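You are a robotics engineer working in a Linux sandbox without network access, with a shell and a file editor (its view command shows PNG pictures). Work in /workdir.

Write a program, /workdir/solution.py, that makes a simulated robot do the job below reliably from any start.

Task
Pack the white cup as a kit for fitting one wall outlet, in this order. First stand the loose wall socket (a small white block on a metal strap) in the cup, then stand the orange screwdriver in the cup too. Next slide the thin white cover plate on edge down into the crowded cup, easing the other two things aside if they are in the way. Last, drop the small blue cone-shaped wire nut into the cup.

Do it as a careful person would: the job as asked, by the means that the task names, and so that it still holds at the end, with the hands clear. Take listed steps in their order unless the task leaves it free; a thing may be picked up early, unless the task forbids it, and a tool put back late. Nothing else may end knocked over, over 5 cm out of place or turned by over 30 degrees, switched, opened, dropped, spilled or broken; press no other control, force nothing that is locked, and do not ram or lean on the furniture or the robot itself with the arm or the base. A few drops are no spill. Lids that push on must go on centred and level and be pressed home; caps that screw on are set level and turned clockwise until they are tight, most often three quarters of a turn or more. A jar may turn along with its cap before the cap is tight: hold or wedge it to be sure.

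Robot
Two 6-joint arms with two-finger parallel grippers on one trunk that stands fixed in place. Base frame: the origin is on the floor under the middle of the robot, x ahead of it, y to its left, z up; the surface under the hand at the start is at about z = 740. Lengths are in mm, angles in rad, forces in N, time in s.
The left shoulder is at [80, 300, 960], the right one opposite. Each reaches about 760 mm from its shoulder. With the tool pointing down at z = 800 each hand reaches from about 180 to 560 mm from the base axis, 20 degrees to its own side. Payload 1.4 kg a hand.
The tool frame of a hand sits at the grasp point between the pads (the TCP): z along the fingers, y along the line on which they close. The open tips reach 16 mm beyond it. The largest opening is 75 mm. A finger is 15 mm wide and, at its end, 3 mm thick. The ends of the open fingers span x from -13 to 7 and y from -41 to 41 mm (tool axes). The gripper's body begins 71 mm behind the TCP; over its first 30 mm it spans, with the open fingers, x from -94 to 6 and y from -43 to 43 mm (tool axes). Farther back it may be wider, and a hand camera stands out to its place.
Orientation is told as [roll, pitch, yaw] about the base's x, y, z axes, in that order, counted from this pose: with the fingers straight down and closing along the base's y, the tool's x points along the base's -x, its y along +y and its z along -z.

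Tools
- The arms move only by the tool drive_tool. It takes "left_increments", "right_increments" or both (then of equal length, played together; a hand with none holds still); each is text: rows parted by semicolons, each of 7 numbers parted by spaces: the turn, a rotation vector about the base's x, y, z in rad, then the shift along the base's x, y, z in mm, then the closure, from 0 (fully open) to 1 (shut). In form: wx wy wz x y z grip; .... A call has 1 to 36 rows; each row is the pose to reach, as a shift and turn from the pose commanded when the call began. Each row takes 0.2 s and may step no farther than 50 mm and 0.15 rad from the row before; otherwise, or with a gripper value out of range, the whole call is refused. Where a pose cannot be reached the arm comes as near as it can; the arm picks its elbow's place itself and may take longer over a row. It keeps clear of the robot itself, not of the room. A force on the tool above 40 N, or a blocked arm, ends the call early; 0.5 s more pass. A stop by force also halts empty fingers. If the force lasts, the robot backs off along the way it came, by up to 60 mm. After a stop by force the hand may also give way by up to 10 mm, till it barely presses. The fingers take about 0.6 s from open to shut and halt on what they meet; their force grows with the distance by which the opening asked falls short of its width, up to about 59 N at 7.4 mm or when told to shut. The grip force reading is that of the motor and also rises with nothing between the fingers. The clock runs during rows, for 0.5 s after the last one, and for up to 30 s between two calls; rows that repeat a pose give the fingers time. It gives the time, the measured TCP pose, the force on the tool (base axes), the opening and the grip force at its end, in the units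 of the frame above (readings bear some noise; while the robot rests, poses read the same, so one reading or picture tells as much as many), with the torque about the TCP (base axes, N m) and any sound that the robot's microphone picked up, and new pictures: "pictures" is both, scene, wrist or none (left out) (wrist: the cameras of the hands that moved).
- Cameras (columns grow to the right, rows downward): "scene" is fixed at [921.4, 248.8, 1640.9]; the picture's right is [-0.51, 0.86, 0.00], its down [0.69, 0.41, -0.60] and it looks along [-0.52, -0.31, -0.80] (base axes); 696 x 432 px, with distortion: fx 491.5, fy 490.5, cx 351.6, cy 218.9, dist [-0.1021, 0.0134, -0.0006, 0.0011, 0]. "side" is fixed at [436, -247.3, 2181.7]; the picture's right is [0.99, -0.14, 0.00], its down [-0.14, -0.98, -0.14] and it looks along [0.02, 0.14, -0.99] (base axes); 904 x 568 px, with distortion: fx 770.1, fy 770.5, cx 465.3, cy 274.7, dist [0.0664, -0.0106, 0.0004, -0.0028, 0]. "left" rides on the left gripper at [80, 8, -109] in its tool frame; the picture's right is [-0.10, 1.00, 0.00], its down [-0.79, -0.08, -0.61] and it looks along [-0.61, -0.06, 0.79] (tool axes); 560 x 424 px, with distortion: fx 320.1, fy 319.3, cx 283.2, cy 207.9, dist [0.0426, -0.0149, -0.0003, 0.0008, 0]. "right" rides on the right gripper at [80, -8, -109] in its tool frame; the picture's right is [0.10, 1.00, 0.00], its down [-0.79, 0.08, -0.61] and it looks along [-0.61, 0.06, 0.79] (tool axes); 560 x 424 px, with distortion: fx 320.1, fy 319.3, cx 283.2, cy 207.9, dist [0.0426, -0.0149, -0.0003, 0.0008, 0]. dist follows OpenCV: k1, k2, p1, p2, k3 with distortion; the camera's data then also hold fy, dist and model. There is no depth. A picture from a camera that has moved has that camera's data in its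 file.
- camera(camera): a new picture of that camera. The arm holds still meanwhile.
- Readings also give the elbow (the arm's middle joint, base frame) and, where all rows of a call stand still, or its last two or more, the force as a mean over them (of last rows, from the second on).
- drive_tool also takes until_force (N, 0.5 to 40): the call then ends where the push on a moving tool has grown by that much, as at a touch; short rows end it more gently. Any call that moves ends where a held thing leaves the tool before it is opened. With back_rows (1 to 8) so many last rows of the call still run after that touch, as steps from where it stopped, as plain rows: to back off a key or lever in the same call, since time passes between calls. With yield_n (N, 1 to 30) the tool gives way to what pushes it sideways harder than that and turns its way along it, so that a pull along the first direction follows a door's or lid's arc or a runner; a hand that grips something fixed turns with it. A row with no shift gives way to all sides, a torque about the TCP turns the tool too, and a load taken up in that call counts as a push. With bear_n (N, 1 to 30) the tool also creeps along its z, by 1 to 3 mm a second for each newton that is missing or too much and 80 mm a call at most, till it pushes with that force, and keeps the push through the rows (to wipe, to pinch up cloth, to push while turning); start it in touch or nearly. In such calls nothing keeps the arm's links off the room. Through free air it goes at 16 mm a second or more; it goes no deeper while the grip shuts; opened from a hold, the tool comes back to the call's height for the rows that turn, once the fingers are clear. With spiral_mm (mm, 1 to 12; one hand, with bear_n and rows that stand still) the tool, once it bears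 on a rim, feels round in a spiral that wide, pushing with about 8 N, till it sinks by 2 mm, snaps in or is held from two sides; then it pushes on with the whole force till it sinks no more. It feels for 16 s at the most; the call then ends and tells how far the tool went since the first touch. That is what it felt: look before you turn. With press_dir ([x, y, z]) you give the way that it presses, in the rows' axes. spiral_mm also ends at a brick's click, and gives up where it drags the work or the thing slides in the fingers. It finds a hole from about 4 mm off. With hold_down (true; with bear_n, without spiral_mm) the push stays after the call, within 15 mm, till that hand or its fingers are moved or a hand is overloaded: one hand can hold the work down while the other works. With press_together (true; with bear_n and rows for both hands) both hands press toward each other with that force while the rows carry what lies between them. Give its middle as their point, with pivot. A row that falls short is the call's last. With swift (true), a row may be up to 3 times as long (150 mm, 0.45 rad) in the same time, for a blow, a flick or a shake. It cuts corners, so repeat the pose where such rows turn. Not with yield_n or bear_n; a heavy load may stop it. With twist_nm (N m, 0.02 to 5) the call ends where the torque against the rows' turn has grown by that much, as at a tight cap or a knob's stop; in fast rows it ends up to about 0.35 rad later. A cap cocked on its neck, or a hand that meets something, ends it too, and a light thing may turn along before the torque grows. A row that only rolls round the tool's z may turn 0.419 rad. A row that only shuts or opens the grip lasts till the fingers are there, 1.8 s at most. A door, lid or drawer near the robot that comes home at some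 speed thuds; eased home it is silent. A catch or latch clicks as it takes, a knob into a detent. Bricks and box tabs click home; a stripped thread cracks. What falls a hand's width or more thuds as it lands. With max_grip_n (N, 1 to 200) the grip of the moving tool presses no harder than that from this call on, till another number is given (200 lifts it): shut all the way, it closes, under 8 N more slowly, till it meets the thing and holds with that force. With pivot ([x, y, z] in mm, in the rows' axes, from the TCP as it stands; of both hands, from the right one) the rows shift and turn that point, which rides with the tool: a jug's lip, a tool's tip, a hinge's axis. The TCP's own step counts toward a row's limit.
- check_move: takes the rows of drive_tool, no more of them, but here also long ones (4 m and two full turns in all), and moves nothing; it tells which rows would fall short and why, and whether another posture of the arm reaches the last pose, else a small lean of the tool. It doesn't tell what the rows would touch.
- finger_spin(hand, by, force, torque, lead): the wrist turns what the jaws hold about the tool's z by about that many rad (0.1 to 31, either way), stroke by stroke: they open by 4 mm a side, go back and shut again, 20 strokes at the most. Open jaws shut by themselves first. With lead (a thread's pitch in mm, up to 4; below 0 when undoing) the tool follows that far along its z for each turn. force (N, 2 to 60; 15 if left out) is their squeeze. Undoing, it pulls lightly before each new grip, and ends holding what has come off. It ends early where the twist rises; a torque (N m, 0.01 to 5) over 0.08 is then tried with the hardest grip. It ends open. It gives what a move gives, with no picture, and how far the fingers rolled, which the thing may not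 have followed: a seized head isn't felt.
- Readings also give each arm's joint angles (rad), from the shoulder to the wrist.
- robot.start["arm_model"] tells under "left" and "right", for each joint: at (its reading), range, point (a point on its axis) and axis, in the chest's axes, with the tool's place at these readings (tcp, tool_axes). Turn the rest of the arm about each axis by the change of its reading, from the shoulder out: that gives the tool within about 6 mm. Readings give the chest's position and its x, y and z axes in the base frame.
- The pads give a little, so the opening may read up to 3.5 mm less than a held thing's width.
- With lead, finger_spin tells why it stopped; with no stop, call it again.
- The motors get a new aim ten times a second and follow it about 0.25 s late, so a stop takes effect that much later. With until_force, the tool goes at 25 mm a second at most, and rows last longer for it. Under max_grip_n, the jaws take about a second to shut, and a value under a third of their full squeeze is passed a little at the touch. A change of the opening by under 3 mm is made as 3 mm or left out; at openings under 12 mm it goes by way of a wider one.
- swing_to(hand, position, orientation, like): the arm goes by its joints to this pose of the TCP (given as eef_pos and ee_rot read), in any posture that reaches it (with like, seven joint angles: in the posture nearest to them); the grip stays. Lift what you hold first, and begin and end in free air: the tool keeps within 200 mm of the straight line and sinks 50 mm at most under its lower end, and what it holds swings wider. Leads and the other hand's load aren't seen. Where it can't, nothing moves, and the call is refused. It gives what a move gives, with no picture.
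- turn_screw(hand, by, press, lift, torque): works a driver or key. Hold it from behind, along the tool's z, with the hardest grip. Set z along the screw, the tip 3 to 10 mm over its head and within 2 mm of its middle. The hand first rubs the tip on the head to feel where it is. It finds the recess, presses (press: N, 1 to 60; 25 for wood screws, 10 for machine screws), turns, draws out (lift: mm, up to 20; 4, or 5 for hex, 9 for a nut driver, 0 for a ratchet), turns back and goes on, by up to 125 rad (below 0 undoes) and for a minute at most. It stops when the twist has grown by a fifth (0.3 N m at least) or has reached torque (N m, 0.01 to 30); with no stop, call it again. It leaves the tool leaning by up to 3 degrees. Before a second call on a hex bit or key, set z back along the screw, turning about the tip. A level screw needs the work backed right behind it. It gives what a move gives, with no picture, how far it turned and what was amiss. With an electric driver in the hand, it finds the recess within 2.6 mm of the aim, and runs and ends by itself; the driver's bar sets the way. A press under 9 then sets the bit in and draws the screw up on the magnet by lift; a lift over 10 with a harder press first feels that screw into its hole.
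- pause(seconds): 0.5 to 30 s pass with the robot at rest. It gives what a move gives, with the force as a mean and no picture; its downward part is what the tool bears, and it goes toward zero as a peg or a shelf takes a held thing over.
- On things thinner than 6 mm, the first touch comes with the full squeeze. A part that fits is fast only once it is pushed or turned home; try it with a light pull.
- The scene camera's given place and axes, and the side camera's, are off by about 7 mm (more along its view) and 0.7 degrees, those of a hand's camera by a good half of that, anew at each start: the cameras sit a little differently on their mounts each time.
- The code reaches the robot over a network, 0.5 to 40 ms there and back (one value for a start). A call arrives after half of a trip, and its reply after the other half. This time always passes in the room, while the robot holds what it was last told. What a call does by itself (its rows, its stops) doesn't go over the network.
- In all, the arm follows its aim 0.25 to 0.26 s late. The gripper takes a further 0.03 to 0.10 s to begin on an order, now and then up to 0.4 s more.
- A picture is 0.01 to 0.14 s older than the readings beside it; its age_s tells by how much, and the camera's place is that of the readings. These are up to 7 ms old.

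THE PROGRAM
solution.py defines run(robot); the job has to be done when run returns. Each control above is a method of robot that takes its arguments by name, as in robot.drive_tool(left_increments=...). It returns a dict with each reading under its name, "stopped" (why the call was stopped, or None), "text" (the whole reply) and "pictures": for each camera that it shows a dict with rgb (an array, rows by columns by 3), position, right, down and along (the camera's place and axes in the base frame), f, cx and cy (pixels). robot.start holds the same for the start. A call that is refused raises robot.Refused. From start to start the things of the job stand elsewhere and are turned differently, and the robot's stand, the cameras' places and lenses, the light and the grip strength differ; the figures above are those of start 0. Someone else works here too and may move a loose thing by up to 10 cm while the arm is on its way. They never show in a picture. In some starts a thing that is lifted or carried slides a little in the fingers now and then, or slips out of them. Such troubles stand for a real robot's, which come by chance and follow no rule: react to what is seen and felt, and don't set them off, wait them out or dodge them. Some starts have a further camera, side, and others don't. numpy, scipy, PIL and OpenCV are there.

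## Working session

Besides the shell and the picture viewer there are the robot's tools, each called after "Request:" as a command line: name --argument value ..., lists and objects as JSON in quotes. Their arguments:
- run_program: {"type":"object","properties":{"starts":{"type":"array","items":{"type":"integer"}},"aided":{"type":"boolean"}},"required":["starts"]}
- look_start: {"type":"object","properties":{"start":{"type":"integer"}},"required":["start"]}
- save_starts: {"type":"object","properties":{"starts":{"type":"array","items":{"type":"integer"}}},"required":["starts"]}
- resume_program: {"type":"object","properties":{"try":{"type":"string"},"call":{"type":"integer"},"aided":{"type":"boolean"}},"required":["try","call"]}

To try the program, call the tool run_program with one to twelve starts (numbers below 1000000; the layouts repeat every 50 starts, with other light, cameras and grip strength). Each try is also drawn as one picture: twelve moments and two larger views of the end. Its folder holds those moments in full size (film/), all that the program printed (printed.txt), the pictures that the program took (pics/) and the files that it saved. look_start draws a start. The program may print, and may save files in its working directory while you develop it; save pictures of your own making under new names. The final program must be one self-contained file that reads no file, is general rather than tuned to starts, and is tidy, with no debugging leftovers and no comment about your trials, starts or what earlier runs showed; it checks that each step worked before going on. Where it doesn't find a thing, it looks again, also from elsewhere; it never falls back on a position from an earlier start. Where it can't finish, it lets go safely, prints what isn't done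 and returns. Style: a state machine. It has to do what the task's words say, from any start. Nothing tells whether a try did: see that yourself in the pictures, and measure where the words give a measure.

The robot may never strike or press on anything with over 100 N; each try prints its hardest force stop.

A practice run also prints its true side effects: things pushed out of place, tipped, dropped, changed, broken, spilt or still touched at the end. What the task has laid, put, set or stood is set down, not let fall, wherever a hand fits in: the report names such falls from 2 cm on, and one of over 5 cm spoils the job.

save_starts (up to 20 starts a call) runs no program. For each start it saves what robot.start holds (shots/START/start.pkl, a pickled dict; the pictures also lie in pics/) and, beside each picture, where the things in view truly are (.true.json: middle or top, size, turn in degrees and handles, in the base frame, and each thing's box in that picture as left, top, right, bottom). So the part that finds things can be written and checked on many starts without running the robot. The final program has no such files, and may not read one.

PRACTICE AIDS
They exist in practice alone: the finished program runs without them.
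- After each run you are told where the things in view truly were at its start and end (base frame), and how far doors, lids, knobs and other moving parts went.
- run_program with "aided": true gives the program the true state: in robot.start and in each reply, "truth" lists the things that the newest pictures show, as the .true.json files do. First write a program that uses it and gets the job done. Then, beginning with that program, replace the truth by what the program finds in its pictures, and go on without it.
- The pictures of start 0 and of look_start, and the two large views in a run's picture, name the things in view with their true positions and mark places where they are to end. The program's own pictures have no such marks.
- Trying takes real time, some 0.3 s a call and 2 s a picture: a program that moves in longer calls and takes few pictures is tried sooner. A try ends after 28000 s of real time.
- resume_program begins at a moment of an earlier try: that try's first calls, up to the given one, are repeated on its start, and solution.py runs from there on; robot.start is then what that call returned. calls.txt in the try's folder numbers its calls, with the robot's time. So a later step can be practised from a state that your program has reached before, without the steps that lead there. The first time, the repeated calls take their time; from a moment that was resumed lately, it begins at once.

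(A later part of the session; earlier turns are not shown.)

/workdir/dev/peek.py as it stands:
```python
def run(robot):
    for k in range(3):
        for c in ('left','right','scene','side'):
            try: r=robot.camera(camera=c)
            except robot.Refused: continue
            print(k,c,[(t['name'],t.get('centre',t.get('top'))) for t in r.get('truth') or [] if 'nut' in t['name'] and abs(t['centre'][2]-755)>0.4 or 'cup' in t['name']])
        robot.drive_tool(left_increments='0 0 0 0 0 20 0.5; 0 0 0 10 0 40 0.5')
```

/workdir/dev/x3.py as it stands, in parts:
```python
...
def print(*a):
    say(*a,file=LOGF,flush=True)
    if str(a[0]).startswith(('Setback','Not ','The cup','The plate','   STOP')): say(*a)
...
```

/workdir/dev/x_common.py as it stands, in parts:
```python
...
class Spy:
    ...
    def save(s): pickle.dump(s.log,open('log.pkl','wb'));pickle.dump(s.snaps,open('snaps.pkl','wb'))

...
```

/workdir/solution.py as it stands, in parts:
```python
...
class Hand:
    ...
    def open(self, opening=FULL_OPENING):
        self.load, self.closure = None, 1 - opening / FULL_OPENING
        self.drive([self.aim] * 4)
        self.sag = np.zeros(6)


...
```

View /workdir/runs/085_start10541/film.png

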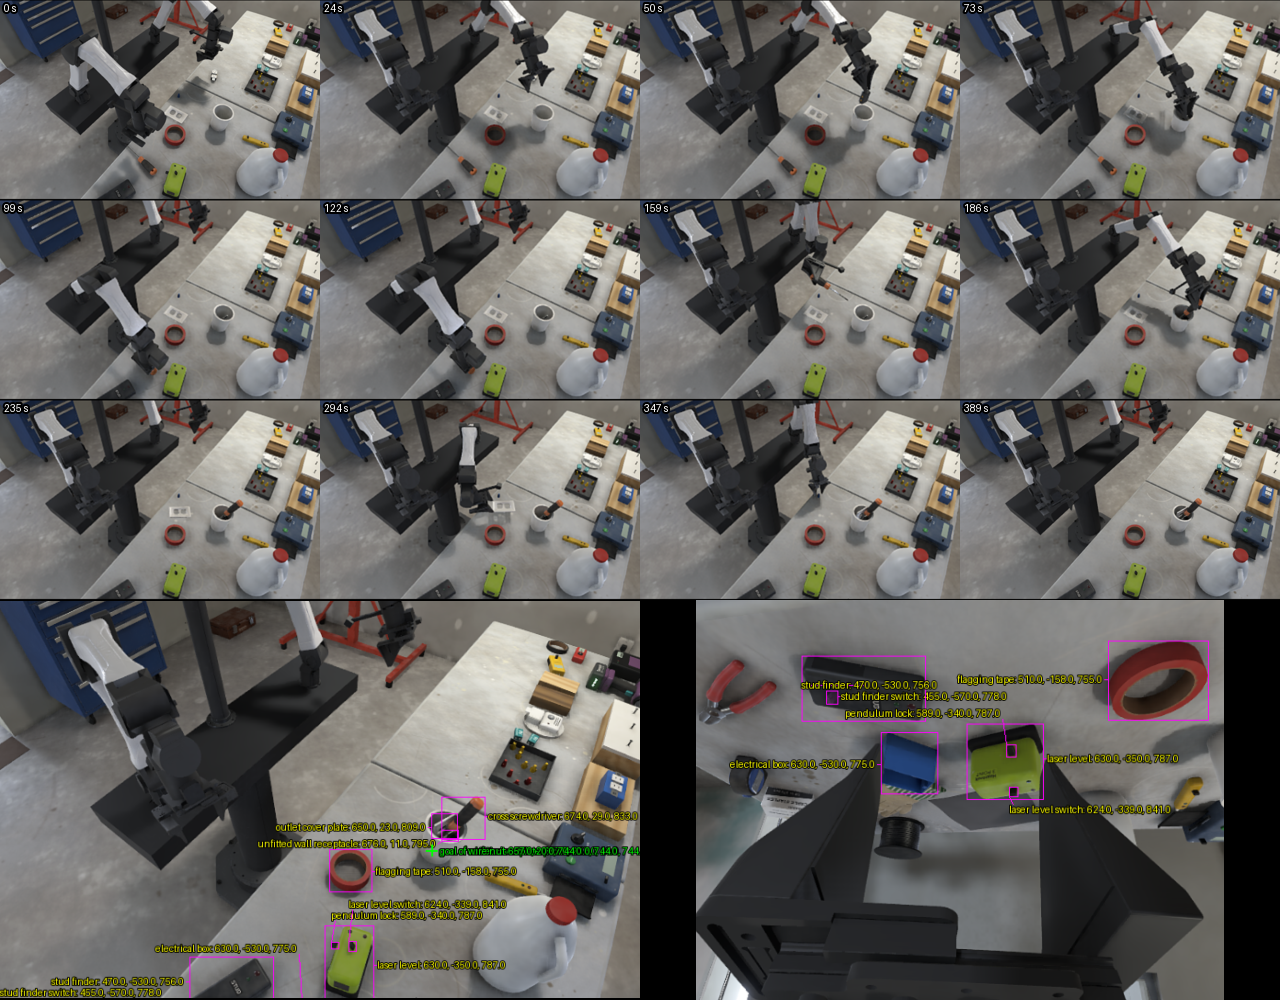

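View /workdir/runs/085_start10323/film.png

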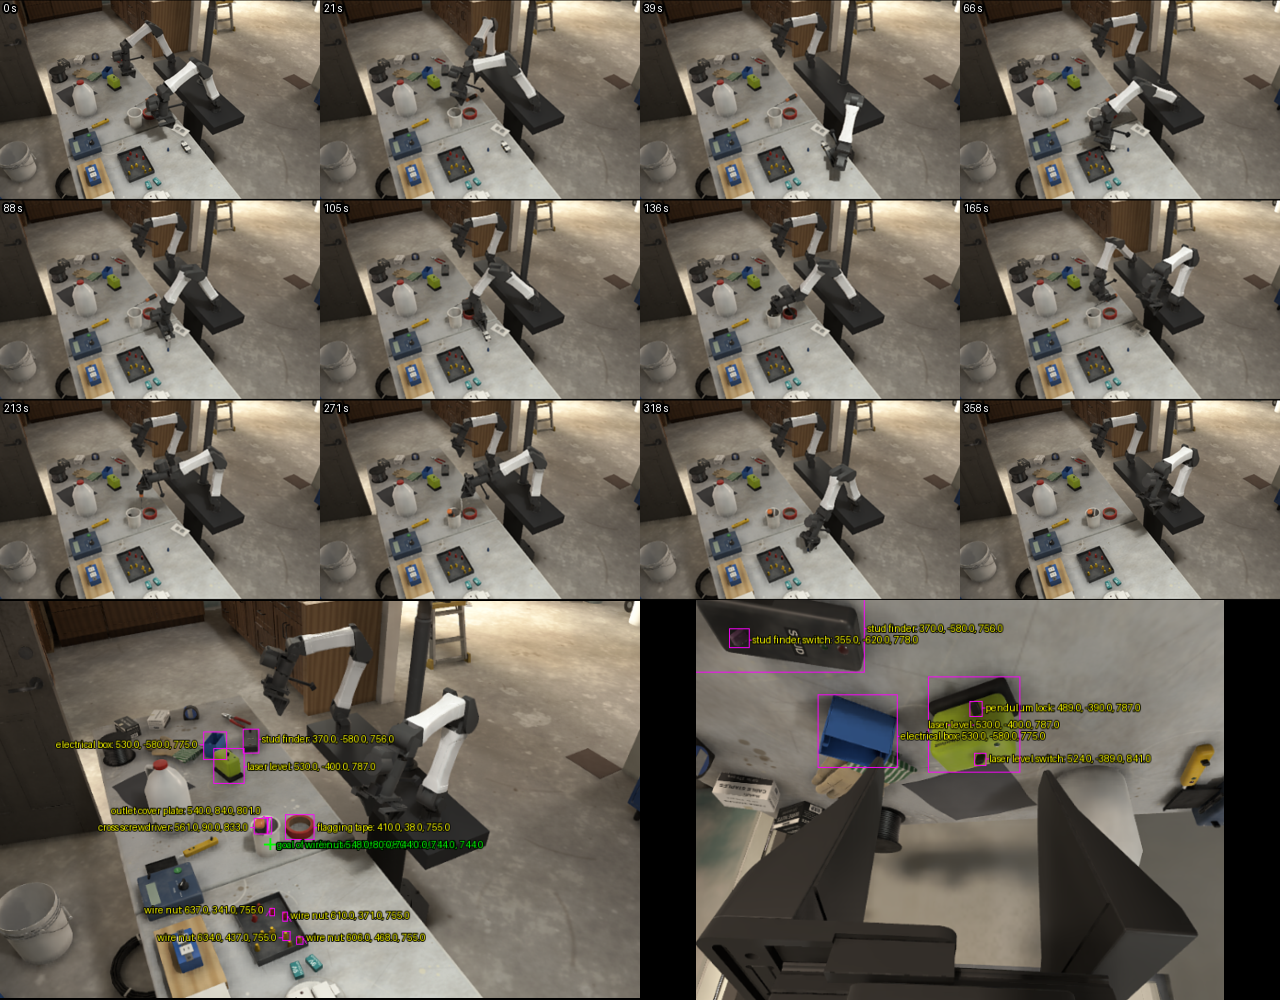

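```bash
cd /workdir && ls runs/085_start10541 runs/085_start10541/pics | tail -50; tail -12 runs/085_start10614/calls.txt | cut -c1-160; tail -12 runs/085_start10541/calls.txt | cut -c1-160
```

```text
060_right.json
060_right.png
077_right.json
077_right.png
080_right.json
080_right.png
082_right.json
082_right.png
094_left.json
094_left.png
097_left.json
097_left.png
111_right.json
111_right.png
129_left.json
129_left.png
132_left.json
132_left.png
135_right.json
135_right.png
138_right.json
138_right.png
156_left.json
156_left.png
160_left.json
160_left.png
174_left.json
174_left.png
177_left.json
177_left.png
181_left.json
181_left.png
193_right.json
193_right.png
216_left.json
216_left.png
218_left.json
218_left.png
220_left.json
220_left.png
223_left.json
223_left.png
233_right.json
233_right.png
248_left.json
248_left.png
251_scene.json
251_scene.png
252_side.json
252_side.png
166 301.3 s drive_tool
167 302.0 s drive_tool
168 303.1 s drive_tool
169 304.9 s drive_tool
170 305.8 s drive_tool
171 307.4 s drive_tool
172 309.9 s drive_tool
173 312.1 s drive_tool
174 312.1 s camera
175 316.7 s drive_tool
176 316.7 s camera
177 316.9 s camera
204 372.1 s drive_tool
205 374.0 s drive_tool
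206 375.5 s drive_tool
207 376.9 s drive_tool
208 377.9 s drive_tool
209 379.2 s drive_tool
210 381.7 s drive_tool
211 384.1 s drive_tool
212 384.1 s camera
213 389.1 s drive_tool
214 389.1 s camera
215 389.3 s camera
```

```bash
cd /workdir && python3 - <<'E'
from PIL import Image
import glob
ims=[]
for s in ('10541','10614'):
    f=sorted(glob.glob(f'runs/085_start{s}/pics/*_left.png'))[-1]
    print(f)
    ims.append(Image.open(f).convert('RGB').resize((840,636),Image.LANCZOS))
o=Image.new('RGB',(1680,636))
for i,m in enumerate(ims): o.paste(m,(840*i,0))
o.save('dev/m1.png')
E
cp dev/peek.py solution.py
```

```text
runs/085_start10541/pics/248_left.png
runs/085_start10614/pics/207_left.png
```

View /workdir/dev/m1.png

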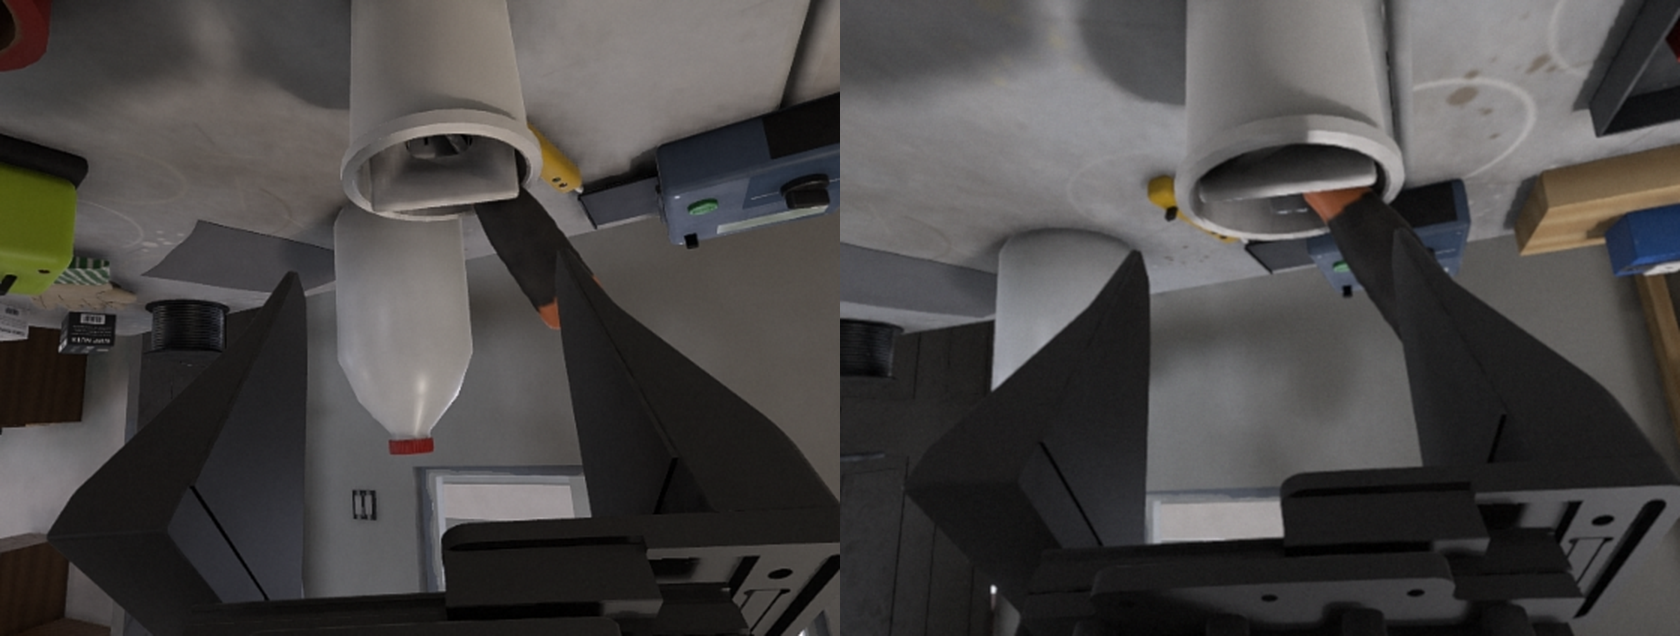

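Request:
resume_program --try "085_start10614" --call 171 --aided true

```text
start 10614: the program ran to its end; ended at 310 s after 15 calls; force stops 0; side effects: none; picture: runs/086_start10614/film.png
truly, at the start (base frame, mm): unfitted wall receptacle middle [413.0, 332.0, 752.0], turned -113.0 degrees; cross screwdriver middle [488.0, -232.0, 755.0], turned 69.0 degrees; outlet cover plate middle [510.0, 114.0, 743.0], turned 174.0 degrees; wire nut middle [499.0, 387.0, 752.0], turned 149.0 degrees; pendulum lock middle [589.0, -340.0, 787.0], turned to -0.0 degrees (shut 0.0, open 44.0); laser level switch middle [624.0, -339.0, 841.0], turned to -0.0 degrees (shut 0.0, open 44.0); laser level middle [630.0, -350.0, 787.0], turned -75.0 degrees; stud finder middle [470.0, -530.0, 756.0], turned 70.0 degrees; stud finder switch middle [455.0, -570.0, 778.0], turned to -0.0 degrees (shut 0.0, open 44.0); brush cup middle [653.0, 162.0, 795.0], turned -63.0 degrees; flagging tape middle [510.0, -27.0, 755.0], turned -90.0 degrees; electrical box middle [630.0, -530.0, 775.0], turned -40.0 degrees; wire nut middle [704.0, 424.0, 755.0], turned -97.0 degrees; wire nut middle [732.0, 392.0, 755.0], turned -87.0 degrees; wire nut middle [760.0, 361.0, 755.0], turned -171.0 degrees; wire nut middle [704.0, 519.0, 755.0], turned -180.0 degrees
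truly, at the end (base frame, mm): unfitted wall receptacle middle [681.0, 154.0, 795.0], turned 80.0 degrees; cross screwdriver middle [674.0, 172.0, 833.0], turned -103.0 degrees; outlet cover plate middle [647.0, 161.0, 801.0], turned 78.0 degrees; brush cup middle [660.0, 159.0, 795.0], turned -61.0 degrees; voltage pen switch middle [809.0, 23.0, 767.0], turned to -0.0 degrees (shut 0.0, open 44.0); voltage pen middle [863.0, 32.0, 751.0], turned 10.0 degrees; flagging tape middle [510.0, -27.0, 755.0], turned -90.0 degrees; print button middle [950.0, 145.0, 792.0], slid to -0.0 (shut 0.0, open 3.0); wire nut middle [760.0, 361.0, 755.0], turned -171.0 degrees; stud finder switch middle [455.0, -570.0, 778.0], turned to -0.0 degrees (shut 0.0, open 44.0); label dial middle [950.0, 218.0, 800.0], turned to 0.0 degrees (shut 0.0, open 120.0); stud finder middle [470.0, -530.0, 756.0], turned 70.0 degrees; wire nut middle [732.0, 392.0, 755.0], turned -87.0 degrees; pendulum lock middle [589.0, -340.0, 787.0], turned to -0.0 degrees (shut 0.0, open 44.0); laser level switch middle [624.0, -339.0, 841.0], turned to -0.0 degrees (shut 0.0, open 44.0); water jug cap middle [900.0, -150.0, 993.0], turned -60.0 degrees
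truly, parts that move: pendulum lock turns from 0 (shut) to 44 (open) degrees: -0 at the start, -0 to -0 on the way, -0 at the end; laser level switch turns from 0 (shut) to 44 (open) degrees: -0 at the start, -0 to -0 on the way, -0 at the end; stud finder switch turns from 0 (shut) to 44 (open) degrees: -0 at the start, -0 to -0 on the way, -0 at the end; voltage pen switch turns from 0 (shut) to 44 (open) degrees: -0 at the start, -0 to -0 on the way, -0 at the end; label dial turns from 0 (shut) to 120 (open) degrees: 0 at the start, 0 to 0 on the way, 0 at the end; print button slides from 0 (shut) to 3 (open) mm: -0 at the start, -0 to -0 on the way, -0 at the end
0 left [('wash cup', [660.0, 159.0, 744.0]), ('wire nut', [666.0, 129.0, 757.0]), ('brush cup', [660.0, 159.0, 795.0])]
0 right [('wash cup', [660.0, 159.0, 744.0]), ('wire nut', [666.0, 129.0, 757.0]), ('brush cup', [660.0, 159.0, 795.0])]
0 scene [('wash cup', [660.0, 159.0, 744.0]), ('wire nut', [666.0, 129.0, 757.0]), ('brush cup', [660.0, 159.0, 795.0])]
0 side [('brush cup', [660.0, 159.0, 795.0])]
1 left [('brush cup', [660.0, 159.0, 795.0])]
1 right [('brush cup', [660.0, 159.0, 795.0])]
1 scene [('brush cup', [660.0, 159.0, 795.0])]
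1 side [('brush cup', [660.0, 159.0, 795.0])]
2 left [('brush cup', [660.0, 159.0, 795.0])]
2 right [('brush cup', [660.0, 159.0, 795.0])]
2 scene [('brush cup', [660.0, 159.0, 795.0])]
2 side [('brush cup', [660.0, 159.0, 795.0])]
```

```bash
cd /workdir && cp dev/final_083.py solution.py
```

```text
(no output)
```

Request:
run_program --starts '[11050,11153,11205,11309,11412,11516,11620,11726,11831,11943]'

```text
start 11050: the program ran to its end; ended at 385 s after 196 calls; force stops 0; side effects: none; picture: runs/087_start11050/film.png
truly, at the start (base frame, mm): unfitted wall receptacle middle [534.0, 245.0, 752.0], turned 89.0 degrees; wash cup top [685.0, -1.0, 744.0], turned -170.0 degrees; cross screwdriver middle [498.0, -368.0, 755.0], turned 60.0 degrees; outlet cover plate middle [466.0, -64.0, 743.0], turned -87.0 degrees; wire nut middle [539.0, 88.0, 752.0], turned -148.0 degrees; flagging tape middle [510.0, -208.0, 755.0], turned -90.0 degrees; pendulum lock middle [589.0, -390.0, 787.0], turned to -0.0 degrees (shut 0.0, open 44.0); laser level switch middle [624.0, -389.0, 841.0], turned to -0.0 degrees (shut 0.0, open 44.0); laser level middle [630.0, -400.0, 787.0], turned -75.0 degrees; stud finder middle [470.0, -580.0, 756.0], turned 70.0 degrees; stud finder switch middle [455.0, -620.0, 778.0], turned to -0.0 degrees (shut 0.0, open 44.0); wire nut middle [704.0, 374.0, 755.0], turned -97.0 degrees; wire nut middle [732.0, 342.0, 755.0], turned -87.0 degrees; wire nut middle [704.0, 469.0, 755.0], turned -180.0 degrees; electrical box middle [630.0, -580.0, 775.0], turned -40.0 degrees; wire nut middle [732.0, 438.0, 755.0], turned -175.0 degrees
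truly, at the end (base frame, mm): unfitted wall receptacle middle [712.0, -12.0, 795.0], turned -116.0 degrees; wash cup top [693.0, -4.0, 744.0], turned -168.0 degrees; cross screwdriver middle [710.0, 5.0, 832.0], turned -120.0 degrees; outlet cover plate middle [683.0, 2.0, 801.0], turned 59.0 degrees; wire nut middle [679.0, -26.0, 792.0], turned -98.0 degrees; flagging tape middle [510.0, -208.0, 755.0], turned -90.0 degrees; pendulum lock middle [589.0, -390.0, 787.0], turned to -0.0 degrees (shut 0.0, open 44.0); laser level switch middle [624.0, -389.0, 841.0], turned to -0.0 degrees (shut 0.0, open 44.0); stud finder middle [470.0, -580.0, 756.0], turned 70.0 degrees; stud finder switch middle [455.0, -620.0, 778.0], turned to -0.0 degrees (shut 0.0, open 44.0); laser level middle [630.0, -400.0, 787.0], turned -75.0 degrees
truly, parts that move: pendulum lock turns from 0 (shut) to 44 (open) degrees: -0 at the start, -0 to -0 on the way, -0 at the end; laser level switch turns from 0 (shut) to 44 (open) degrees: -0 at the start, -0 to -0 on the way, -0 at the end; stud finder switch turns from 0 (shut) to 44 (open) degrees: -0 at the start, -0 to -0 on the way, -0 at the end; voltage pen switch turns from 0 (shut) to 44 (open) degrees: -0 at the start, -0 to -0 on the way, -0 at the end; print button slides from 0 (shut) to 3 (open) mm: -0 at the start, -0 to -0 on the way, -0 at the end; label dial turns from 0 (shut) to 120 (open) degrees: 0 at the start, 0 to 0 on the way, 0 at the end; label printer switch turns from 0 (shut) to 44 (open) degrees: 0 at the start, 0 to 0 on the way, 0 at the end
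Setback: the socket is not seen where it was
The cup is packed.

start 11153: the program ran to its end; ended at 342 s after 201 calls; force stops 0; side effects: none; picture: runs/087_start11153/film.png
truly, at the start (base frame, mm): unfitted wall receptacle middle [539.0, 317.0, 752.0], turned 72.0 degrees; wash cup top [559.0, 162.0, 744.0], turned 48.0 degrees; cross screwdriver middle [402.0, -210.0, 755.0], turned 152.0 degrees; outlet cover plate middle [376.0, 163.0, 743.0], turned -119.0 degrees; wire nut middle [357.0, 253.0, 752.0], turned 148.0 degrees; pendulum lock middle [539.0, -340.0, 787.0], turned to -0.0 degrees (shut 0.0, open 44.0); laser level switch middle [574.0, -339.0, 841.0], turned to -0.0 degrees (shut 0.0, open 44.0); laser level middle [580.0, -350.0, 787.0], turned -75.0 degrees; stud finder middle [420.0, -530.0, 756.0], turned 70.0 degrees; stud finder switch middle [405.0, -570.0, 778.0], turned to -0.0 degrees (shut 0.0, open 44.0); electrical box middle [580.0, -530.0, 775.0], turned -40.0 degrees; flagging tape middle [460.0, -7.0, 755.0], turned -90.0 degrees; nine-volt battery middle [650.0, 600.0, 748.0], turned -77.0 degrees; wire nut middle [654.0, 519.0, 755.0], turned -180.0 degrees
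truly, at the end (base frame, mm): unfitted wall receptacle middle [578.0, 150.0, 796.0], turned -108.0 degrees; cross screwdriver middle [575.0, 171.0, 833.0], turned -109.0 degrees; outlet cover plate middle [548.0, 164.0, 801.0], turned -108.0 degrees; wire nut middle [542.0, 175.0, 750.0], turned -114.0 degrees; laser level switch middle [574.0, -339.0, 841.0], turned to -0.0 degrees (shut 0.0, open 44.0); stud finder middle [420.0, -530.0, 756.0], turned 70.0 degrees; pendulum lock middle [539.0, -340.0, 787.0], turned to -0.0 degrees (shut 0.0, open 44.0); stud finder switch middle [405.0, -570.0, 778.0], turned to -0.0 degrees (shut 0.0, open 44.0); laser level middle [580.0, -350.0, 787.0], turned -75.0 degrees; brush cup middle [559.0, 160.0, 795.0], turned 50.0 degrees; electrical box middle [580.0, -530.0, 775.0], turned -40.0 degrees; wire nut middle [654.0, 424.0, 755.0], turned -97.0 degrees
truly, parts that move: pendulum lock turns from 0 (shut) to 44 (open) degrees: -0 at the start, -0 to -0 on the way, -0 at the end; laser level switch turns from 0 (shut) to 44 (open) degrees: -0 at the start, -0 to -0 on the way, -0 at the end; stud finder switch turns from 0 (shut) to 44 (open) degrees: -0 at the start, -0 to -0 on the way, -0 at the end; voltage pen switch turns from 0 (shut) to 44 (open) degrees: -0 at the start, -0 to -0 on the way, -0 at the end; print button slides from 0 (shut) to 3 (open) mm: -0 at the start, -0 to -0 on the way, -0 at the end; label dial turns from 0 (shut) to 120 (open) degrees: 0 at the start, 0 to 0 on the way, 0 at the end
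The cup is packed.

start 11205: the program ran to its end; ended at 338 s after 192 calls; force stops 0; side effects: none; picture: runs/087_start11205/film.png
truly, at the start (base frame, mm): unfitted wall receptacle middle [514.0, 179.0, 752.0], turned -67.0 degrees; wash cup top [580.0, 70.0, 744.0], turned -165.0 degrees; cross screwdriver middle [448.0, -369.0, 755.0], turned 77.0 degrees; outlet cover plate middle [366.0, 3.0, 743.0], turned -63.0 degrees; wire nut middle [457.0, 17.0, 752.0], turned 71.0 degrees; flagging tape middle [460.0, -190.0, 755.0], turned -90.0 degrees; pendulum lock middle [539.0, -390.0, 787.0], turned to -0.0 degrees (shut 0.0, open 44.0); laser level switch middle [574.0, -389.0, 841.0], turned to -0.0 degrees (shut 0.0, open 44.0); laser level middle [580.0, -400.0, 787.0], turned -75.0 degrees; wire nut middle [654.0, 374.0, 755.0], turned -97.0 degrees; stud finder middle [420.0, -580.0, 756.0], turned 70.0 degrees; brush cup middle [580.0, 70.0, 795.0], turned -165.0 degrees; wire nut middle [682.0, 342.0, 755.0], turned -87.0 degrees; stud finder switch middle [405.0, -620.0, 778.0], turned to -0.0 degrees (shut 0.0, open 44.0); wire nut middle [710.0, 311.0, 755.0], turned -171.0 degrees; parts tray middle [710.0, 390.0, 754.0], turned -90.0 degrees
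truly, at the end (base frame, mm): unfitted wall receptacle middle [604.0, 53.0, 796.0], turned -118.0 degrees; wash cup top [585.0, 64.0, 744.0], turned -161.0 degrees; cross screwdriver middle [602.0, 73.0, 833.0], turned -119.0 degrees; outlet cover plate middle [579.0, 68.0, 801.0], turned 61.0 degrees; wire nut middle [573.0, 84.0, 750.0], turned 112.0 degrees; laser level switch middle [574.0, -389.0, 841.0], turned to -0.0 degrees (shut 0.0, open 44.0); pendulum lock middle [539.0, -390.0, 787.0], turned to -0.0 degrees (shut 0.0, open 44.0); flagging tape middle [460.0, -190.0, 755.0], turned -90.0 degrees; stud finder middle [420.0, -580.0, 756.0], turned 70.0 degrees; laser level middle [580.0, -400.0, 787.0], turned -75.0 degrees; stud finder switch middle [405.0, -620.0, 778.0], turned to -0.0 degrees (shut 0.0, open 44.0); electrical box middle [580.0, -580.0, 775.0], turned -40.0 degrees; wire nut middle [654.0, 374.0, 755.0], turned -97.0 degrees
truly, parts that move: pendulum lock turns from 0 (shut) to 44 (open) degrees: -0 at the start, -0 to -0 on the way, -0 at the end; laser level switch turns from 0 (shut) to 44 (open) degrees: -0 at the start, -0 to -0 on the way, -0 at the end; stud finder switch turns from 0 (shut) to 44 (open) degrees: -0 at the start, -0 to -0 on the way, -0 at the end; voltage pen switch turns from 0 (shut) to 44 (open) degrees: -0 at the start, -0 to -0 on the way, -0 at the end; print button slides from 0 (shut) to 3 (open) mm: -0 at the start, -0 to -0 on the way, -0 at the end; label dial turns from 0 (shut) to 120 (open) degrees: 0 at the start, 0 to 0 on the way, 0 at the end
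The cup is packed.

start 11309: the program ran to its end; ended at 283 s after 157 calls; force stops 0; side effects: none; picture: runs/087_start11309/film.png
truly, at the start (base frame, mm): unfitted wall receptacle middle [297.0, 400.0, 752.0], turned 48.0 degrees; cross screwdriver middle [350.0, -265.0, 755.0], turned 135.0 degrees; outlet cover plate middle [302.0, 151.0, 743.0], turned -61.0 degrees; wire nut middle [512.0, 258.0, 752.0], turned -108.0 degrees; pendulum lock middle [489.0, -340.0, 787.0], turned to -0.0 degrees (shut 0.0, open 44.0); laser level switch middle [524.0, -339.0, 841.0], turned to -0.0 degrees (shut 0.0, open 44.0); laser level middle [530.0, -350.0, 787.0], turned -75.0 degrees; brush cup middle [608.0, 188.0, 795.0], turned -154.0 degrees; stud finder middle [370.0, -530.0, 756.0], turned 70.0 degrees; wire nut middle [604.0, 424.0, 755.0], turned -97.0 degrees; wire nut middle [632.0, 392.0, 755.0], turned -87.0 degrees; electrical box middle [530.0, -530.0, 775.0], turned -40.0 degrees; stud finder switch middle [355.0, -570.0, 778.0], turned to -0.0 degrees (shut 0.0, open 44.0); wire nut middle [660.0, 361.0, 755.0], turned -171.0 degrees; flagging tape middle [410.0, 18.0, 755.0], turned -90.0 degrees; parts tray middle [660.0, 440.0, 754.0], turned -90.0 degrees
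truly, at the end (base frame, mm): unfitted wall receptacle middle [640.0, 183.0, 795.0], turned 75.0 degrees; wash cup top [620.0, 188.0, 744.0], turned -159.0 degrees; cross screwdriver middle [627.0, 171.0, 833.0], turned 75.0 degrees; outlet cover plate middle [608.0, 190.0, 801.0], turned -102.0 degrees; wire nut middle [628.0, 216.0, 774.0], turned 39.0 degrees; laser level switch middle [524.0, -339.0, 841.0], turned to -0.0 degrees (shut 0.0, open 44.0); pendulum lock middle [489.0, -340.0, 787.0], turned to -0.0 degrees (shut 0.0, open 44.0); stud finder middle [370.0, -530.0, 756.0], turned 70.0 degrees; stud finder switch middle [355.0, -570.0, 778.0], turned to -0.0 degrees (shut 0.0, open 44.0); laser level middle [530.0, -350.0, 787.0], turned -75.0 degrees; electrical box middle [530.0, -530.0, 775.0], turned -40.0 degrees; wire nut middle [604.0, 424.0, 755.0], turned -97.0 degrees; wire nut middle [632.0, 392.0, 755.0], turned -87.0 degrees; brush cup middle [620.0, 188.0, 795.0], turned -159.0 degrees; wire nut middle [604.0, 519.0, 755.0], turned -180.0 degrees; wire nut middle [632.0, 488.0, 755.0], turned -175.0 degrees
truly, parts that move: pendulum lock turns from 0 (shut) to 44 (open) degrees: -0 at the start, -0 to -0 on the way, -0 at the end; laser level switch turns from 0 (shut) to 44 (open) degrees: -0 at the start, -0 to -0 on the way, -0 at the end; stud finder switch turns from 0 (shut) to 44 (open) degrees: -0 at the start, -0 to -0 on the way, -0 at the end; voltage pen switch turns from 0 (shut) to 44 (open) degrees: -0 at the start, -0 to -0 on the way, -0 at the end; label dial turns from 0 (shut) to 120 (open) degrees: 0 at the start, 0 to 0 on the way, 0 at the end; print button slides from 0 (shut) to 3 (open) mm: -0 at the start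, -0 to -0 on the way, -0 at the end
The cup is packed.

start 11412: the program ran to its end; ended at 282 s after 157 calls; force stops 0; side effects: none; picture: runs/087_start11412/film.png
truly, at the start (base frame, mm): unfitted wall receptacle middle [374.0, 423.0, 752.0], turned 158.0 degrees; wash cup top [635.0, 239.0, 744.0], turned 39.0 degrees; cross screwdriver middle [458.0, -288.0, 755.0], turned 4.0 degrees; outlet cover plate middle [477.0, 138.0, 743.0], turned -173.0 degrees; wire nut middle [455.0, 318.0, 752.0], turned 22.0 degrees; pendulum lock middle [589.0, -340.0, 787.0], turned to -0.0 degrees (shut 0.0, open 44.0); laser level switch middle [624.0, -339.0, 841.0], turned to -0.0 degrees (shut 0.0, open 44.0); laser level middle [630.0, -350.0, 787.0], turned -75.0 degrees; brush cup middle [635.0, 239.0, 795.0], turned 39.0 degrees; stud finder middle [470.0, -530.0, 756.0], turned 70.0 degrees; stud finder switch middle [455.0, -570.0, 778.0], turned to -0.0 degrees (shut 0.0, open 44.0); flagging tape middle [510.0, -31.0, 755.0], turned -90.0 degrees; electrical box middle [630.0, -530.0, 775.0], turned -40.0 degrees; wire nut middle [704.0, 424.0, 755.0], turned -97.0 degrees; wire nut middle [732.0, 392.0, 755.0], turned -87.0 degrees; wire nut middle [760.0, 361.0, 755.0], turned -171.0 degrees
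truly, at the end (base frame, mm): unfitted wall receptacle middle [665.0, 232.0, 796.0], turned -98.0 degrees; cross screwdriver middle [655.0, 250.0, 833.0], turned -99.0 degrees; outlet cover plate middle [635.0, 237.0, 801.0], turned 83.0 degrees; stud finder switch middle [455.0, -570.0, 778.0], turned to -0.0 degrees (shut 0.0, open 44.0); stud finder middle [470.0, -530.0, 756.0], turned 70.0 degrees; pendulum lock middle [589.0, -340.0, 787.0], turned to -0.0 degrees (shut 0.0, open 44.0); laser level switch middle [624.0, -339.0, 841.0], turned to -0.0 degrees (shut 0.0, open 44.0); laser level middle [630.0, -350.0, 787.0], turned -75.0 degrees; brush cup middle [643.0, 236.0, 795.0], turned 44.0 degrees; electrical box middle [630.0, -530.0, 775.0], turned -40.0 degrees
truly, parts that move: pendulum lock turns from 0 (shut) to 44 (open) degrees: -0 at the start, -0 to -0 on the way, -0 at the end; laser level switch turns from 0 (shut) to 44 (open) degrees: -0 at the start, -0 to -0 on the way, -0 at the end; stud finder switch turns from 0 (shut) to 44 (open) degrees: -0 at the start, -0 to -0 on the way, -0 at the end; voltage pen switch turns from 0 (shut) to 44 (open) degrees: -0 at the start, -0 to -0 on the way, -0 at the end; label dial turns from 0 (shut) to 120 (open) degrees: 0 at the start, 0 to 0 on the way, 0 at the end
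The cup is packed.

start 11516: the program ran to its end; ended at 306 s after 166 calls; force stops 0; side effects: none; picture: runs/087_start11516/film.png
truly, at the start (base frame, mm): unfitted wall receptacle middle [424.0, 437.0, 752.0], turned -28.0 degrees; wash cup top [602.0, 354.0, 744.0], turned -77.0 degrees; cross screwdriver middle [507.0, -173.0, 755.0], turned -83.0 degrees; outlet cover plate middle [451.0, 280.0, 743.0], turned -10.0 degrees; wire nut middle [502.0, 403.0, 752.0], turned -130.0 degrees; pendulum lock middle [589.0, -340.0, 787.0], turned to -0.0 degrees (shut 0.0, open 44.0); laser level switch middle [624.0, -339.0, 841.0], turned to -0.0 degrees (shut 0.0, open 44.0); laser level middle [630.0, -350.0, 787.0], turned -75.0 degrees; stud finder middle [470.0, -530.0, 756.0], turned 70.0 degrees; stud finder switch middle [455.0, -570.0, 778.0], turned to -0.0 degrees (shut 0.0, open 44.0); electrical box middle [630.0, -530.0, 775.0], turned -40.0 degrees; flagging tape middle [510.0, 57.0, 755.0], turned -90.0 degrees
truly, at the end (base frame, mm): unfitted wall receptacle middle [629.0, 360.0, 795.0], turned -83.0 degrees; wash cup top [607.0, 357.0, 744.0], turned -76.0 degrees; cross screwdriver middle [620.0, 344.0, 833.0], turned 102.0 degrees; outlet cover plate middle [600.0, 354.0, 808.0], turned -83.0 degrees; stud finder middle [470.0, -530.0, 756.0], turned 70.0 degrees; stud finder switch middle [455.0, -570.0, 778.0], turned to -0.0 degrees (shut 0.0, open 44.0); pendulum lock middle [589.0, -340.0, 787.0], turned to -0.0 degrees (shut 0.0, open 44.0); laser level switch middle [624.0, -339.0, 841.0], turned to -0.0 degrees (shut 0.0, open 44.0); brush cup middle [607.0, 357.0, 795.0], turned -76.0 degrees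; laser level middle [630.0, -350.0, 787.0], turned -75.0 degrees; electrical box middle [630.0, -530.0, 775.0], turned -40.0 degrees; flagging tape middle [510.0, 57.0, 755.0], turned -90.0 degrees
truly, parts that move: pendulum lock turns from 0 (shut) to 44 (open) degrees: -0 at the start, -0 to -0 on the way, -0 at the end; laser level switch turns from 0 (shut) to 44 (open) degrees: -0 at the start, -0 to -0 on the way, -0 at the end; stud finder switch turns from 0 (shut) to 44 (open) degrees: -0 at the start, -0 to -0 on the way, -0 at the end; voltage pen switch turns from 0 (shut) to 44 (open) degrees: -0 at the start, -0 to -0 on the way, -0 at the end
The cup is packed.

start 11620: the program ran to its end; ended at 328 s after 183 calls; force stops 0; side effects: none; picture: runs/087_start11620/film.png
truly, at the start (base frame, mm): unfitted wall receptacle middle [430.0, 485.0, 752.0], turned 97.0 degrees; wash cup top [625.0, 133.0, 744.0], turned 21.0 degrees; cross screwdriver middle [402.0, -66.0, 755.0], turned -7.0 degrees; outlet cover plate middle [477.0, 211.0, 743.0], turned 109.0 degrees; wire nut middle [462.0, 365.0, 752.0], turned 17.0 degrees; pendulum lock middle [539.0, -390.0, 787.0], turned to -0.0 degrees (shut 0.0, open 44.0); laser level switch middle [574.0, -389.0, 841.0], turned to -0.0 degrees (shut 0.0, open 44.0); laser level middle [580.0, -400.0, 787.0], turned -75.0 degrees; flagging tape middle [460.0, 46.0, 755.0], turned -90.0 degrees; wire nut middle [654.0, 374.0, 755.0], turned -97.0 degrees; brush cup middle [625.0, 133.0, 795.0], turned 21.0 degrees; stud finder middle [420.0, -580.0, 756.0], turned 70.0 degrees; wire nut middle [682.0, 342.0, 755.0], turned -87.0 degrees; wire nut middle [654.0, 469.0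, 755.0], turned -180.0 degrees; stud finder switch middle [405.0, -620.0, 778.0], turned to -0.0 degrees (shut 0.0, open 44.0); wire nut middle [710.0, 311.0, 755.0], turned -171.0 degrees
truly, at the end (base frame, mm): unfitted wall receptacle middle [652.0, 123.0, 796.0], turned -109.0 degrees; wash cup top [631.0, 130.0, 744.0], turned 22.0 degrees; cross screwdriver middle [647.0, 142.0, 832.0], turned -110.0 degrees; outlet cover plate middle [624.0, 132.0, 806.0], turned 74.0 degrees; wire nut middle [611.0, 131.0, 756.0], turned -15.0 degrees; laser level switch middle [574.0, -389.0, 841.0], turned to -0.0 degrees (shut 0.0, open 44.0); pendulum lock middle [539.0, -390.0, 787.0], turned to -0.0 degrees (shut 0.0, open 44.0); stud finder middle [420.0, -580.0, 756.0], turned 70.0 degrees; laser level middle [580.0, -400.0, 787.0], turned -75.0 degrees; stud finder switch middle [405.0, -620.0, 778.0], turned to -0.0 degrees (shut 0.0, open 44.0); electrical box middle [580.0, -580.0, 775.0], turned -40.0 degrees; flagging tape middle [460.0, 46.0, 755.0], turned -90.0 degrees; wire nut middle [654.0, 374.0, 755.0], turned -97.0 degrees; wire nut middle [654.0, 469.0, 755.0], turned -180.0 degrees
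truly, parts that move: pendulum lock turns from 0 (shut) to 44 (open) degrees: -0 at the start, -0 to -0 on the way, -0 at the end; laser level switch turns from 0 (shut) to 44 (open) degrees: -0 at the start, -0 to -0 on the way, -0 at the end; stud finder switch turns from 0 (shut) to 44 (open) degrees: -0 at the start, -0 to -0 on the way, -0 at the end; voltage pen switch turns from 0 (shut) to 44 (open) degrees: -0 at the start, -0 to -0 on the way, -0 at the end; label dial turns from 0 (shut) to 120 (open) degrees: 0 at the start, 0 to 0 on the way, 0 at the end; battery cover turns from 0 (shut) to 110 (open) degrees: -0 at the start, -0 to -0 on the way, -0 at the end; print button slides from 0 (shut) to 3 (open) mm: -0 at the start, -0 to -0 on the way, -0 at the end
The cup is packed.

start 11726: the program ran to its end; ended at 362 s after 203 calls; force stops 0; side effects: none; picture: runs/087_start11726/film.png
truly, at the start (base frame, mm): unfitted wall receptacle middle [450.0, 314.0, 752.0], turned 120.0 degrees; wash cup top [674.0, -34.0, 744.0], turned 158.0 degrees; cross screwdriver middle [421.0, -300.0, 755.0], turned -138.0 degrees; outlet cover plate middle [419.0, -84.0, 743.0], turned 177.0 degrees; wire nut middle [428.0, 121.0, 752.0], turned -19.0 degrees; pendulum lock middle [589.0, -390.0, 787.0], turned to -0.0 degrees (shut 0.0, open 44.0); laser level switch middle [624.0, -389.0, 841.0], turned to -0.0 degrees (shut 0.0, open 44.0); flagging tape middle [544.0, -140.0, 755.0], turned -90.0 degrees; laser level middle [630.0, -400.0, 787.0], turned -75.0 degrees; stud finder middle [470.0, -580.0, 756.0], turned 70.0 degrees; stud finder switch middle [455.0, -620.0, 778.0], turned to -0.0 degrees (shut 0.0, open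 44.0); wire nut middle [704.0, 374.0, 755.0], turned -97.0 degrees; wire nut middle [732.0, 342.0, 755.0], turned -87.0 degrees; electrical box middle [630.0, -580.0, 775.0], turned -40.0 degrees; wire nut middle [732.0, 438.0, 755.0], turned -175.0 degrees; wire nut middle [760.0, 311.0, 755.0], turned -171.0 degrees
truly, at the end (base frame, mm): unfitted wall receptacle middle [698.0, -48.0, 796.0], turned 59.0 degrees; wash cup top [679.0, -37.0, 744.0], turned 161.0 degrees; cross screwdriver middle [697.0, -29.0, 833.0], turned -122.0 degrees; outlet cover plate middle [672.0, -33.0, 801.0], turned -121.0 degrees; pendulum lock middle [589.0, -390.0, 787.0], turned to -0.0 degrees (shut 0.0, open 44.0); laser level switch middle [624.0, -389.0, 841.0], turned to -0.0 degrees (shut 0.0, open 44.0); stud finder middle [470.0, -580.0, 756.0], turned 70.0 degrees; stud finder switch middle [455.0, -620.0, 778.0], turned to -0.0 degrees (shut 0.0, open 44.0); laser level middle [630.0, -400.0, 787.0], turned -75.0 degrees; flagging tape middle [544.0, -140.0, 755.0], turned -90.0 degrees
truly, parts that move: pendulum lock turns from 0 (shut) to 44 (open) degrees: -0 at the start, -0 to -0 on the way, -0 at the end; laser level switch turns from 0 (shut) to 44 (open) degrees: -0 at the start, -0 to -0 on the way, -0 at the end; stud finder switch turns from 0 (shut) to 44 (open) degrees: -0 at the start, -0 to -0 on the way, -0 at the end; voltage pen switch turns from 0 (shut) to 44 (open) degrees: -0 at the start, -0 to -0 on the way, -0 at the end; print button slides from 0 (shut) to 3 (open) mm: -0 at the start, -0 to -0 on the way, -0 at the end; label dial turns from 0 (shut) to 120 (open) degrees: 0 at the start, 0 to 0 on the way, 0 at the end; label printer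 switch turns from 0 (shut) to 44 (open) degrees: 0 at the start, 0 to 0 on the way, 0 at the end
Setback: the socket slipped out of the left hand
The cup is packed.

start 11831: the program ran to its end; ended at 316 s after 170 calls; force stops 0; side effects: none; picture: runs/087_start11831/film.png
truly, at the start (base frame, mm): unfitted wall receptacle middle [351.0, 385.0, 752.0], turned -120.0 degrees; wash cup top [569.0, 266.0, 744.0], turned -170.0 degrees; cross screwdriver middle [425.0, -211.0, 755.0], turned 3.0 degrees; outlet cover plate middle [365.0, 181.0, 743.0], turned -69.0 degrees; wire nut middle [433.0, 321.0, 752.0], turned 122.0 degrees; brush cup middle [569.0, 266.0, 795.0], turned -170.0 degrees; laser level switch middle [574.0, -389.0, 841.0], turned to -0.0 degrees (shut 0.0, open 44.0); laser level middle [580.0, -400.0, 787.0], turned -75.0 degrees; wire nut middle [654.0, 374.0, 755.0], turned -97.0 degrees; stud finder middle [420.0, -580.0, 756.0], turned 70.0 degrees; wire nut middle [682.0, 342.0, 755.0], turned -87.0 degrees; flagging tape middle [460.0, -8.0, 755.0], turned -90.0 degrees; stud finder switch middle [405.0, -620.0, 778.0], turned to -0.0 degrees (shut 0.0, open 44.0); wire nut middle [654.0, 469.0, 755.0], turned -180.0 degrees; wire nut middle [710.0, 311.0, 755.0], turned -171.0 degrees; wire nut middle [682.0, 438.0, 755.0], turned -175.0 degrees
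truly, at the end (base frame, mm): unfitted wall receptacle middle [602.0, 262.0, 796.0], turned 82.0 degrees; wash cup top [580.0, 265.0, 744.0], turned -167.0 degrees; cross screwdriver middle [591.0, 279.0, 833.0], turned -96.0 degrees; outlet cover plate middle [572.0, 266.0, 801.0], turned -96.0 degrees; laser level switch middle [574.0, -389.0, 841.0], turned to -0.0 degrees (shut 0.0, open 44.0); pendulum lock middle [539.0, -390.0, 787.0], turned to -0.0 degrees (shut 0.0, open 44.0); stud finder middle [420.0, -580.0, 756.0], turned 70.0 degrees; laser level middle [580.0, -400.0, 787.0], turned -75.0 degrees; stud finder switch middle [405.0, -620.0, 778.0], turned to -0.0 degrees (shut 0.0, open 44.0); brush cup middle [580.0, 265.0, 795.0], turned -167.0 degrees; electrical box middle [580.0, -580.0, 775.0], turned -40.0 degrees; wire nut middle [654.0, 374.0, 755.0], turned -97.0 degrees; wire nut middle [654.0, 469.0, 755.0], turned -180.0 degrees
truly, parts that move: laser level switch turns from 0 (shut) to 44 (open) degrees: -0 at the start, -0 to -0 on the way, -0 at the end; stud finder switch turns from 0 (shut) to 44 (open) degrees: -0 at the start, -0 to -0 on the way, -0 at the end; pendulum lock turns from 0 (shut) to 44 (open) degrees: -0 at the start, -0 to -0 on the way, -0 at the end; voltage pen switch turns from 0 (shut) to 44 (open) degrees: -0 at the start, -0 to -0 on the way, -0 at the end
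The cup is packed.

start 11943: the program ran to its end; ended at 332 s after 177 calls; force stops 0; side effects: none; picture: runs/087_start11943/film.png
truly, at the start (base frame, mm): unfitted wall receptacle middle [309.0, 182.0, 752.0], turned 171.0 degrees; wash cup top [541.0, 104.0, 744.0], turned -120.0 degrees; cross screwdriver middle [368.0, -329.0, 755.0], turned -133.0 degrees; outlet cover plate middle [325.0, -64.0, 743.0], turned -165.0 degrees; wire nut middle [455.0, 148.0, 752.0], turned 20.0 degrees; laser level switch middle [524.0, -389.0, 841.0], turned to -0.0 degrees (shut 0.0, open 44.0); pendulum lock middle [489.0, -390.0, 787.0], turned to -0.0 degrees (shut 0.0, open 44.0); laser level middle [530.0, -400.0, 787.0], turned -75.0 degrees; flagging tape middle [455.0, -140.0, 755.0], turned -90.0 degrees; wire nut middle [604.0, 374.0, 755.0], turned -97.0 degrees; brush cup middle [541.0, 104.0, 795.0], turned -120.0 degrees; wire nut middle [632.0, 342.0, 755.0], turned -87.0 degrees; wire nut middle [660.0, 311.0, 755.0], turned -171.0 degrees; parts tray middle [660.0, 390.0, 754.0], turned -90.0 degrees; stud finder middle [370.0, -580.0, 756.0], turned 70.0 degrees; wire nut middle [660.0, 406.0, 755.0], turned -173.0 degrees
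truly, at the end (base frame, mm): unfitted wall receptacle middle [574.0, 91.0, 796.0], turned -108.0 degrees; wash cup top [553.0, 98.0, 744.0], turned -114.0 degrees; cross screwdriver middle [568.0, 109.0, 833.0], turned -112.0 degrees; outlet cover plate middle [542.0, 103.0, 801.0], turned -113.0 degrees; wire nut middle [564.0, 70.0, 758.0], turned 40.0 degrees; laser level switch middle [524.0, -389.0, 841.0], turned to -0.0 degrees (shut 0.0, open 44.0); pendulum lock middle [489.0, -390.0, 787.0], turned to -0.0 degrees (shut 0.0, open 44.0); laser level middle [530.0, -400.0, 787.0], turned -75.0 degrees; stud finder middle [370.0, -580.0, 756.0], turned 70.0 degrees; stud finder switch middle [355.0, -620.0, 778.0], turned to -0.0 degrees (shut 0.0, open 44.0); flagging tape middle [455.0, -140.0, 755.0], turned -90.0 degrees; electrical box middle [530.0, -580.0, 775.0], turned -40.0 degrees; wire nut middle [632.0, 342.0, 755.0], turned -87.0 degrees; wire nut middle [632.0, 438.0, 755.0], turned -175.0 degrees; brush cup middle [553.0, 98.0, 795.0], turned -114.0 degrees; wire nut middle [632.0, 469.0, 755.0], turned -88.0 degrees
truly, parts that move: laser level switch turns from 0 (shut) to 44 (open) degrees: -0 at the start, -0 to -0 on the way, -0 at the end; pendulum lock turns from 0 (shut) to 44 (open) degrees: -0 at the start, -0 to -0 on the way, -0 at the end; stud finder switch turns from 0 (shut) to 44 (open) degrees: -0 at the start, -0 to -0 on the way, -0 at the end; voltage pen switch turns from 0 (shut) to 44 (open) degrees: -0 at the start, -0 to -0 on the way, -0 at the end; print button slides from 0 (shut) to 3 (open) mm: -0 at the start, -0 to -0 on the way, -0 at the end; label dial turns from 0 (shut) to 120 (open) degrees: 0 at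 the start, 0 to 0 on the way, 0 at the end
The cup is packed.
```

```bash
cd /workdir && cmp solution.py dev/final_083.py && echo "final in place" && ls runs | tail -12 && cp dev/peek.py solution.py
```

```text
final in place
085_start10908
086_start10614
087_start11050
087_start11153
087_start11205
087_start11309
087_start11412
087_start11516
087_start11620
087_start11726
087_start11831
087_start11943
```

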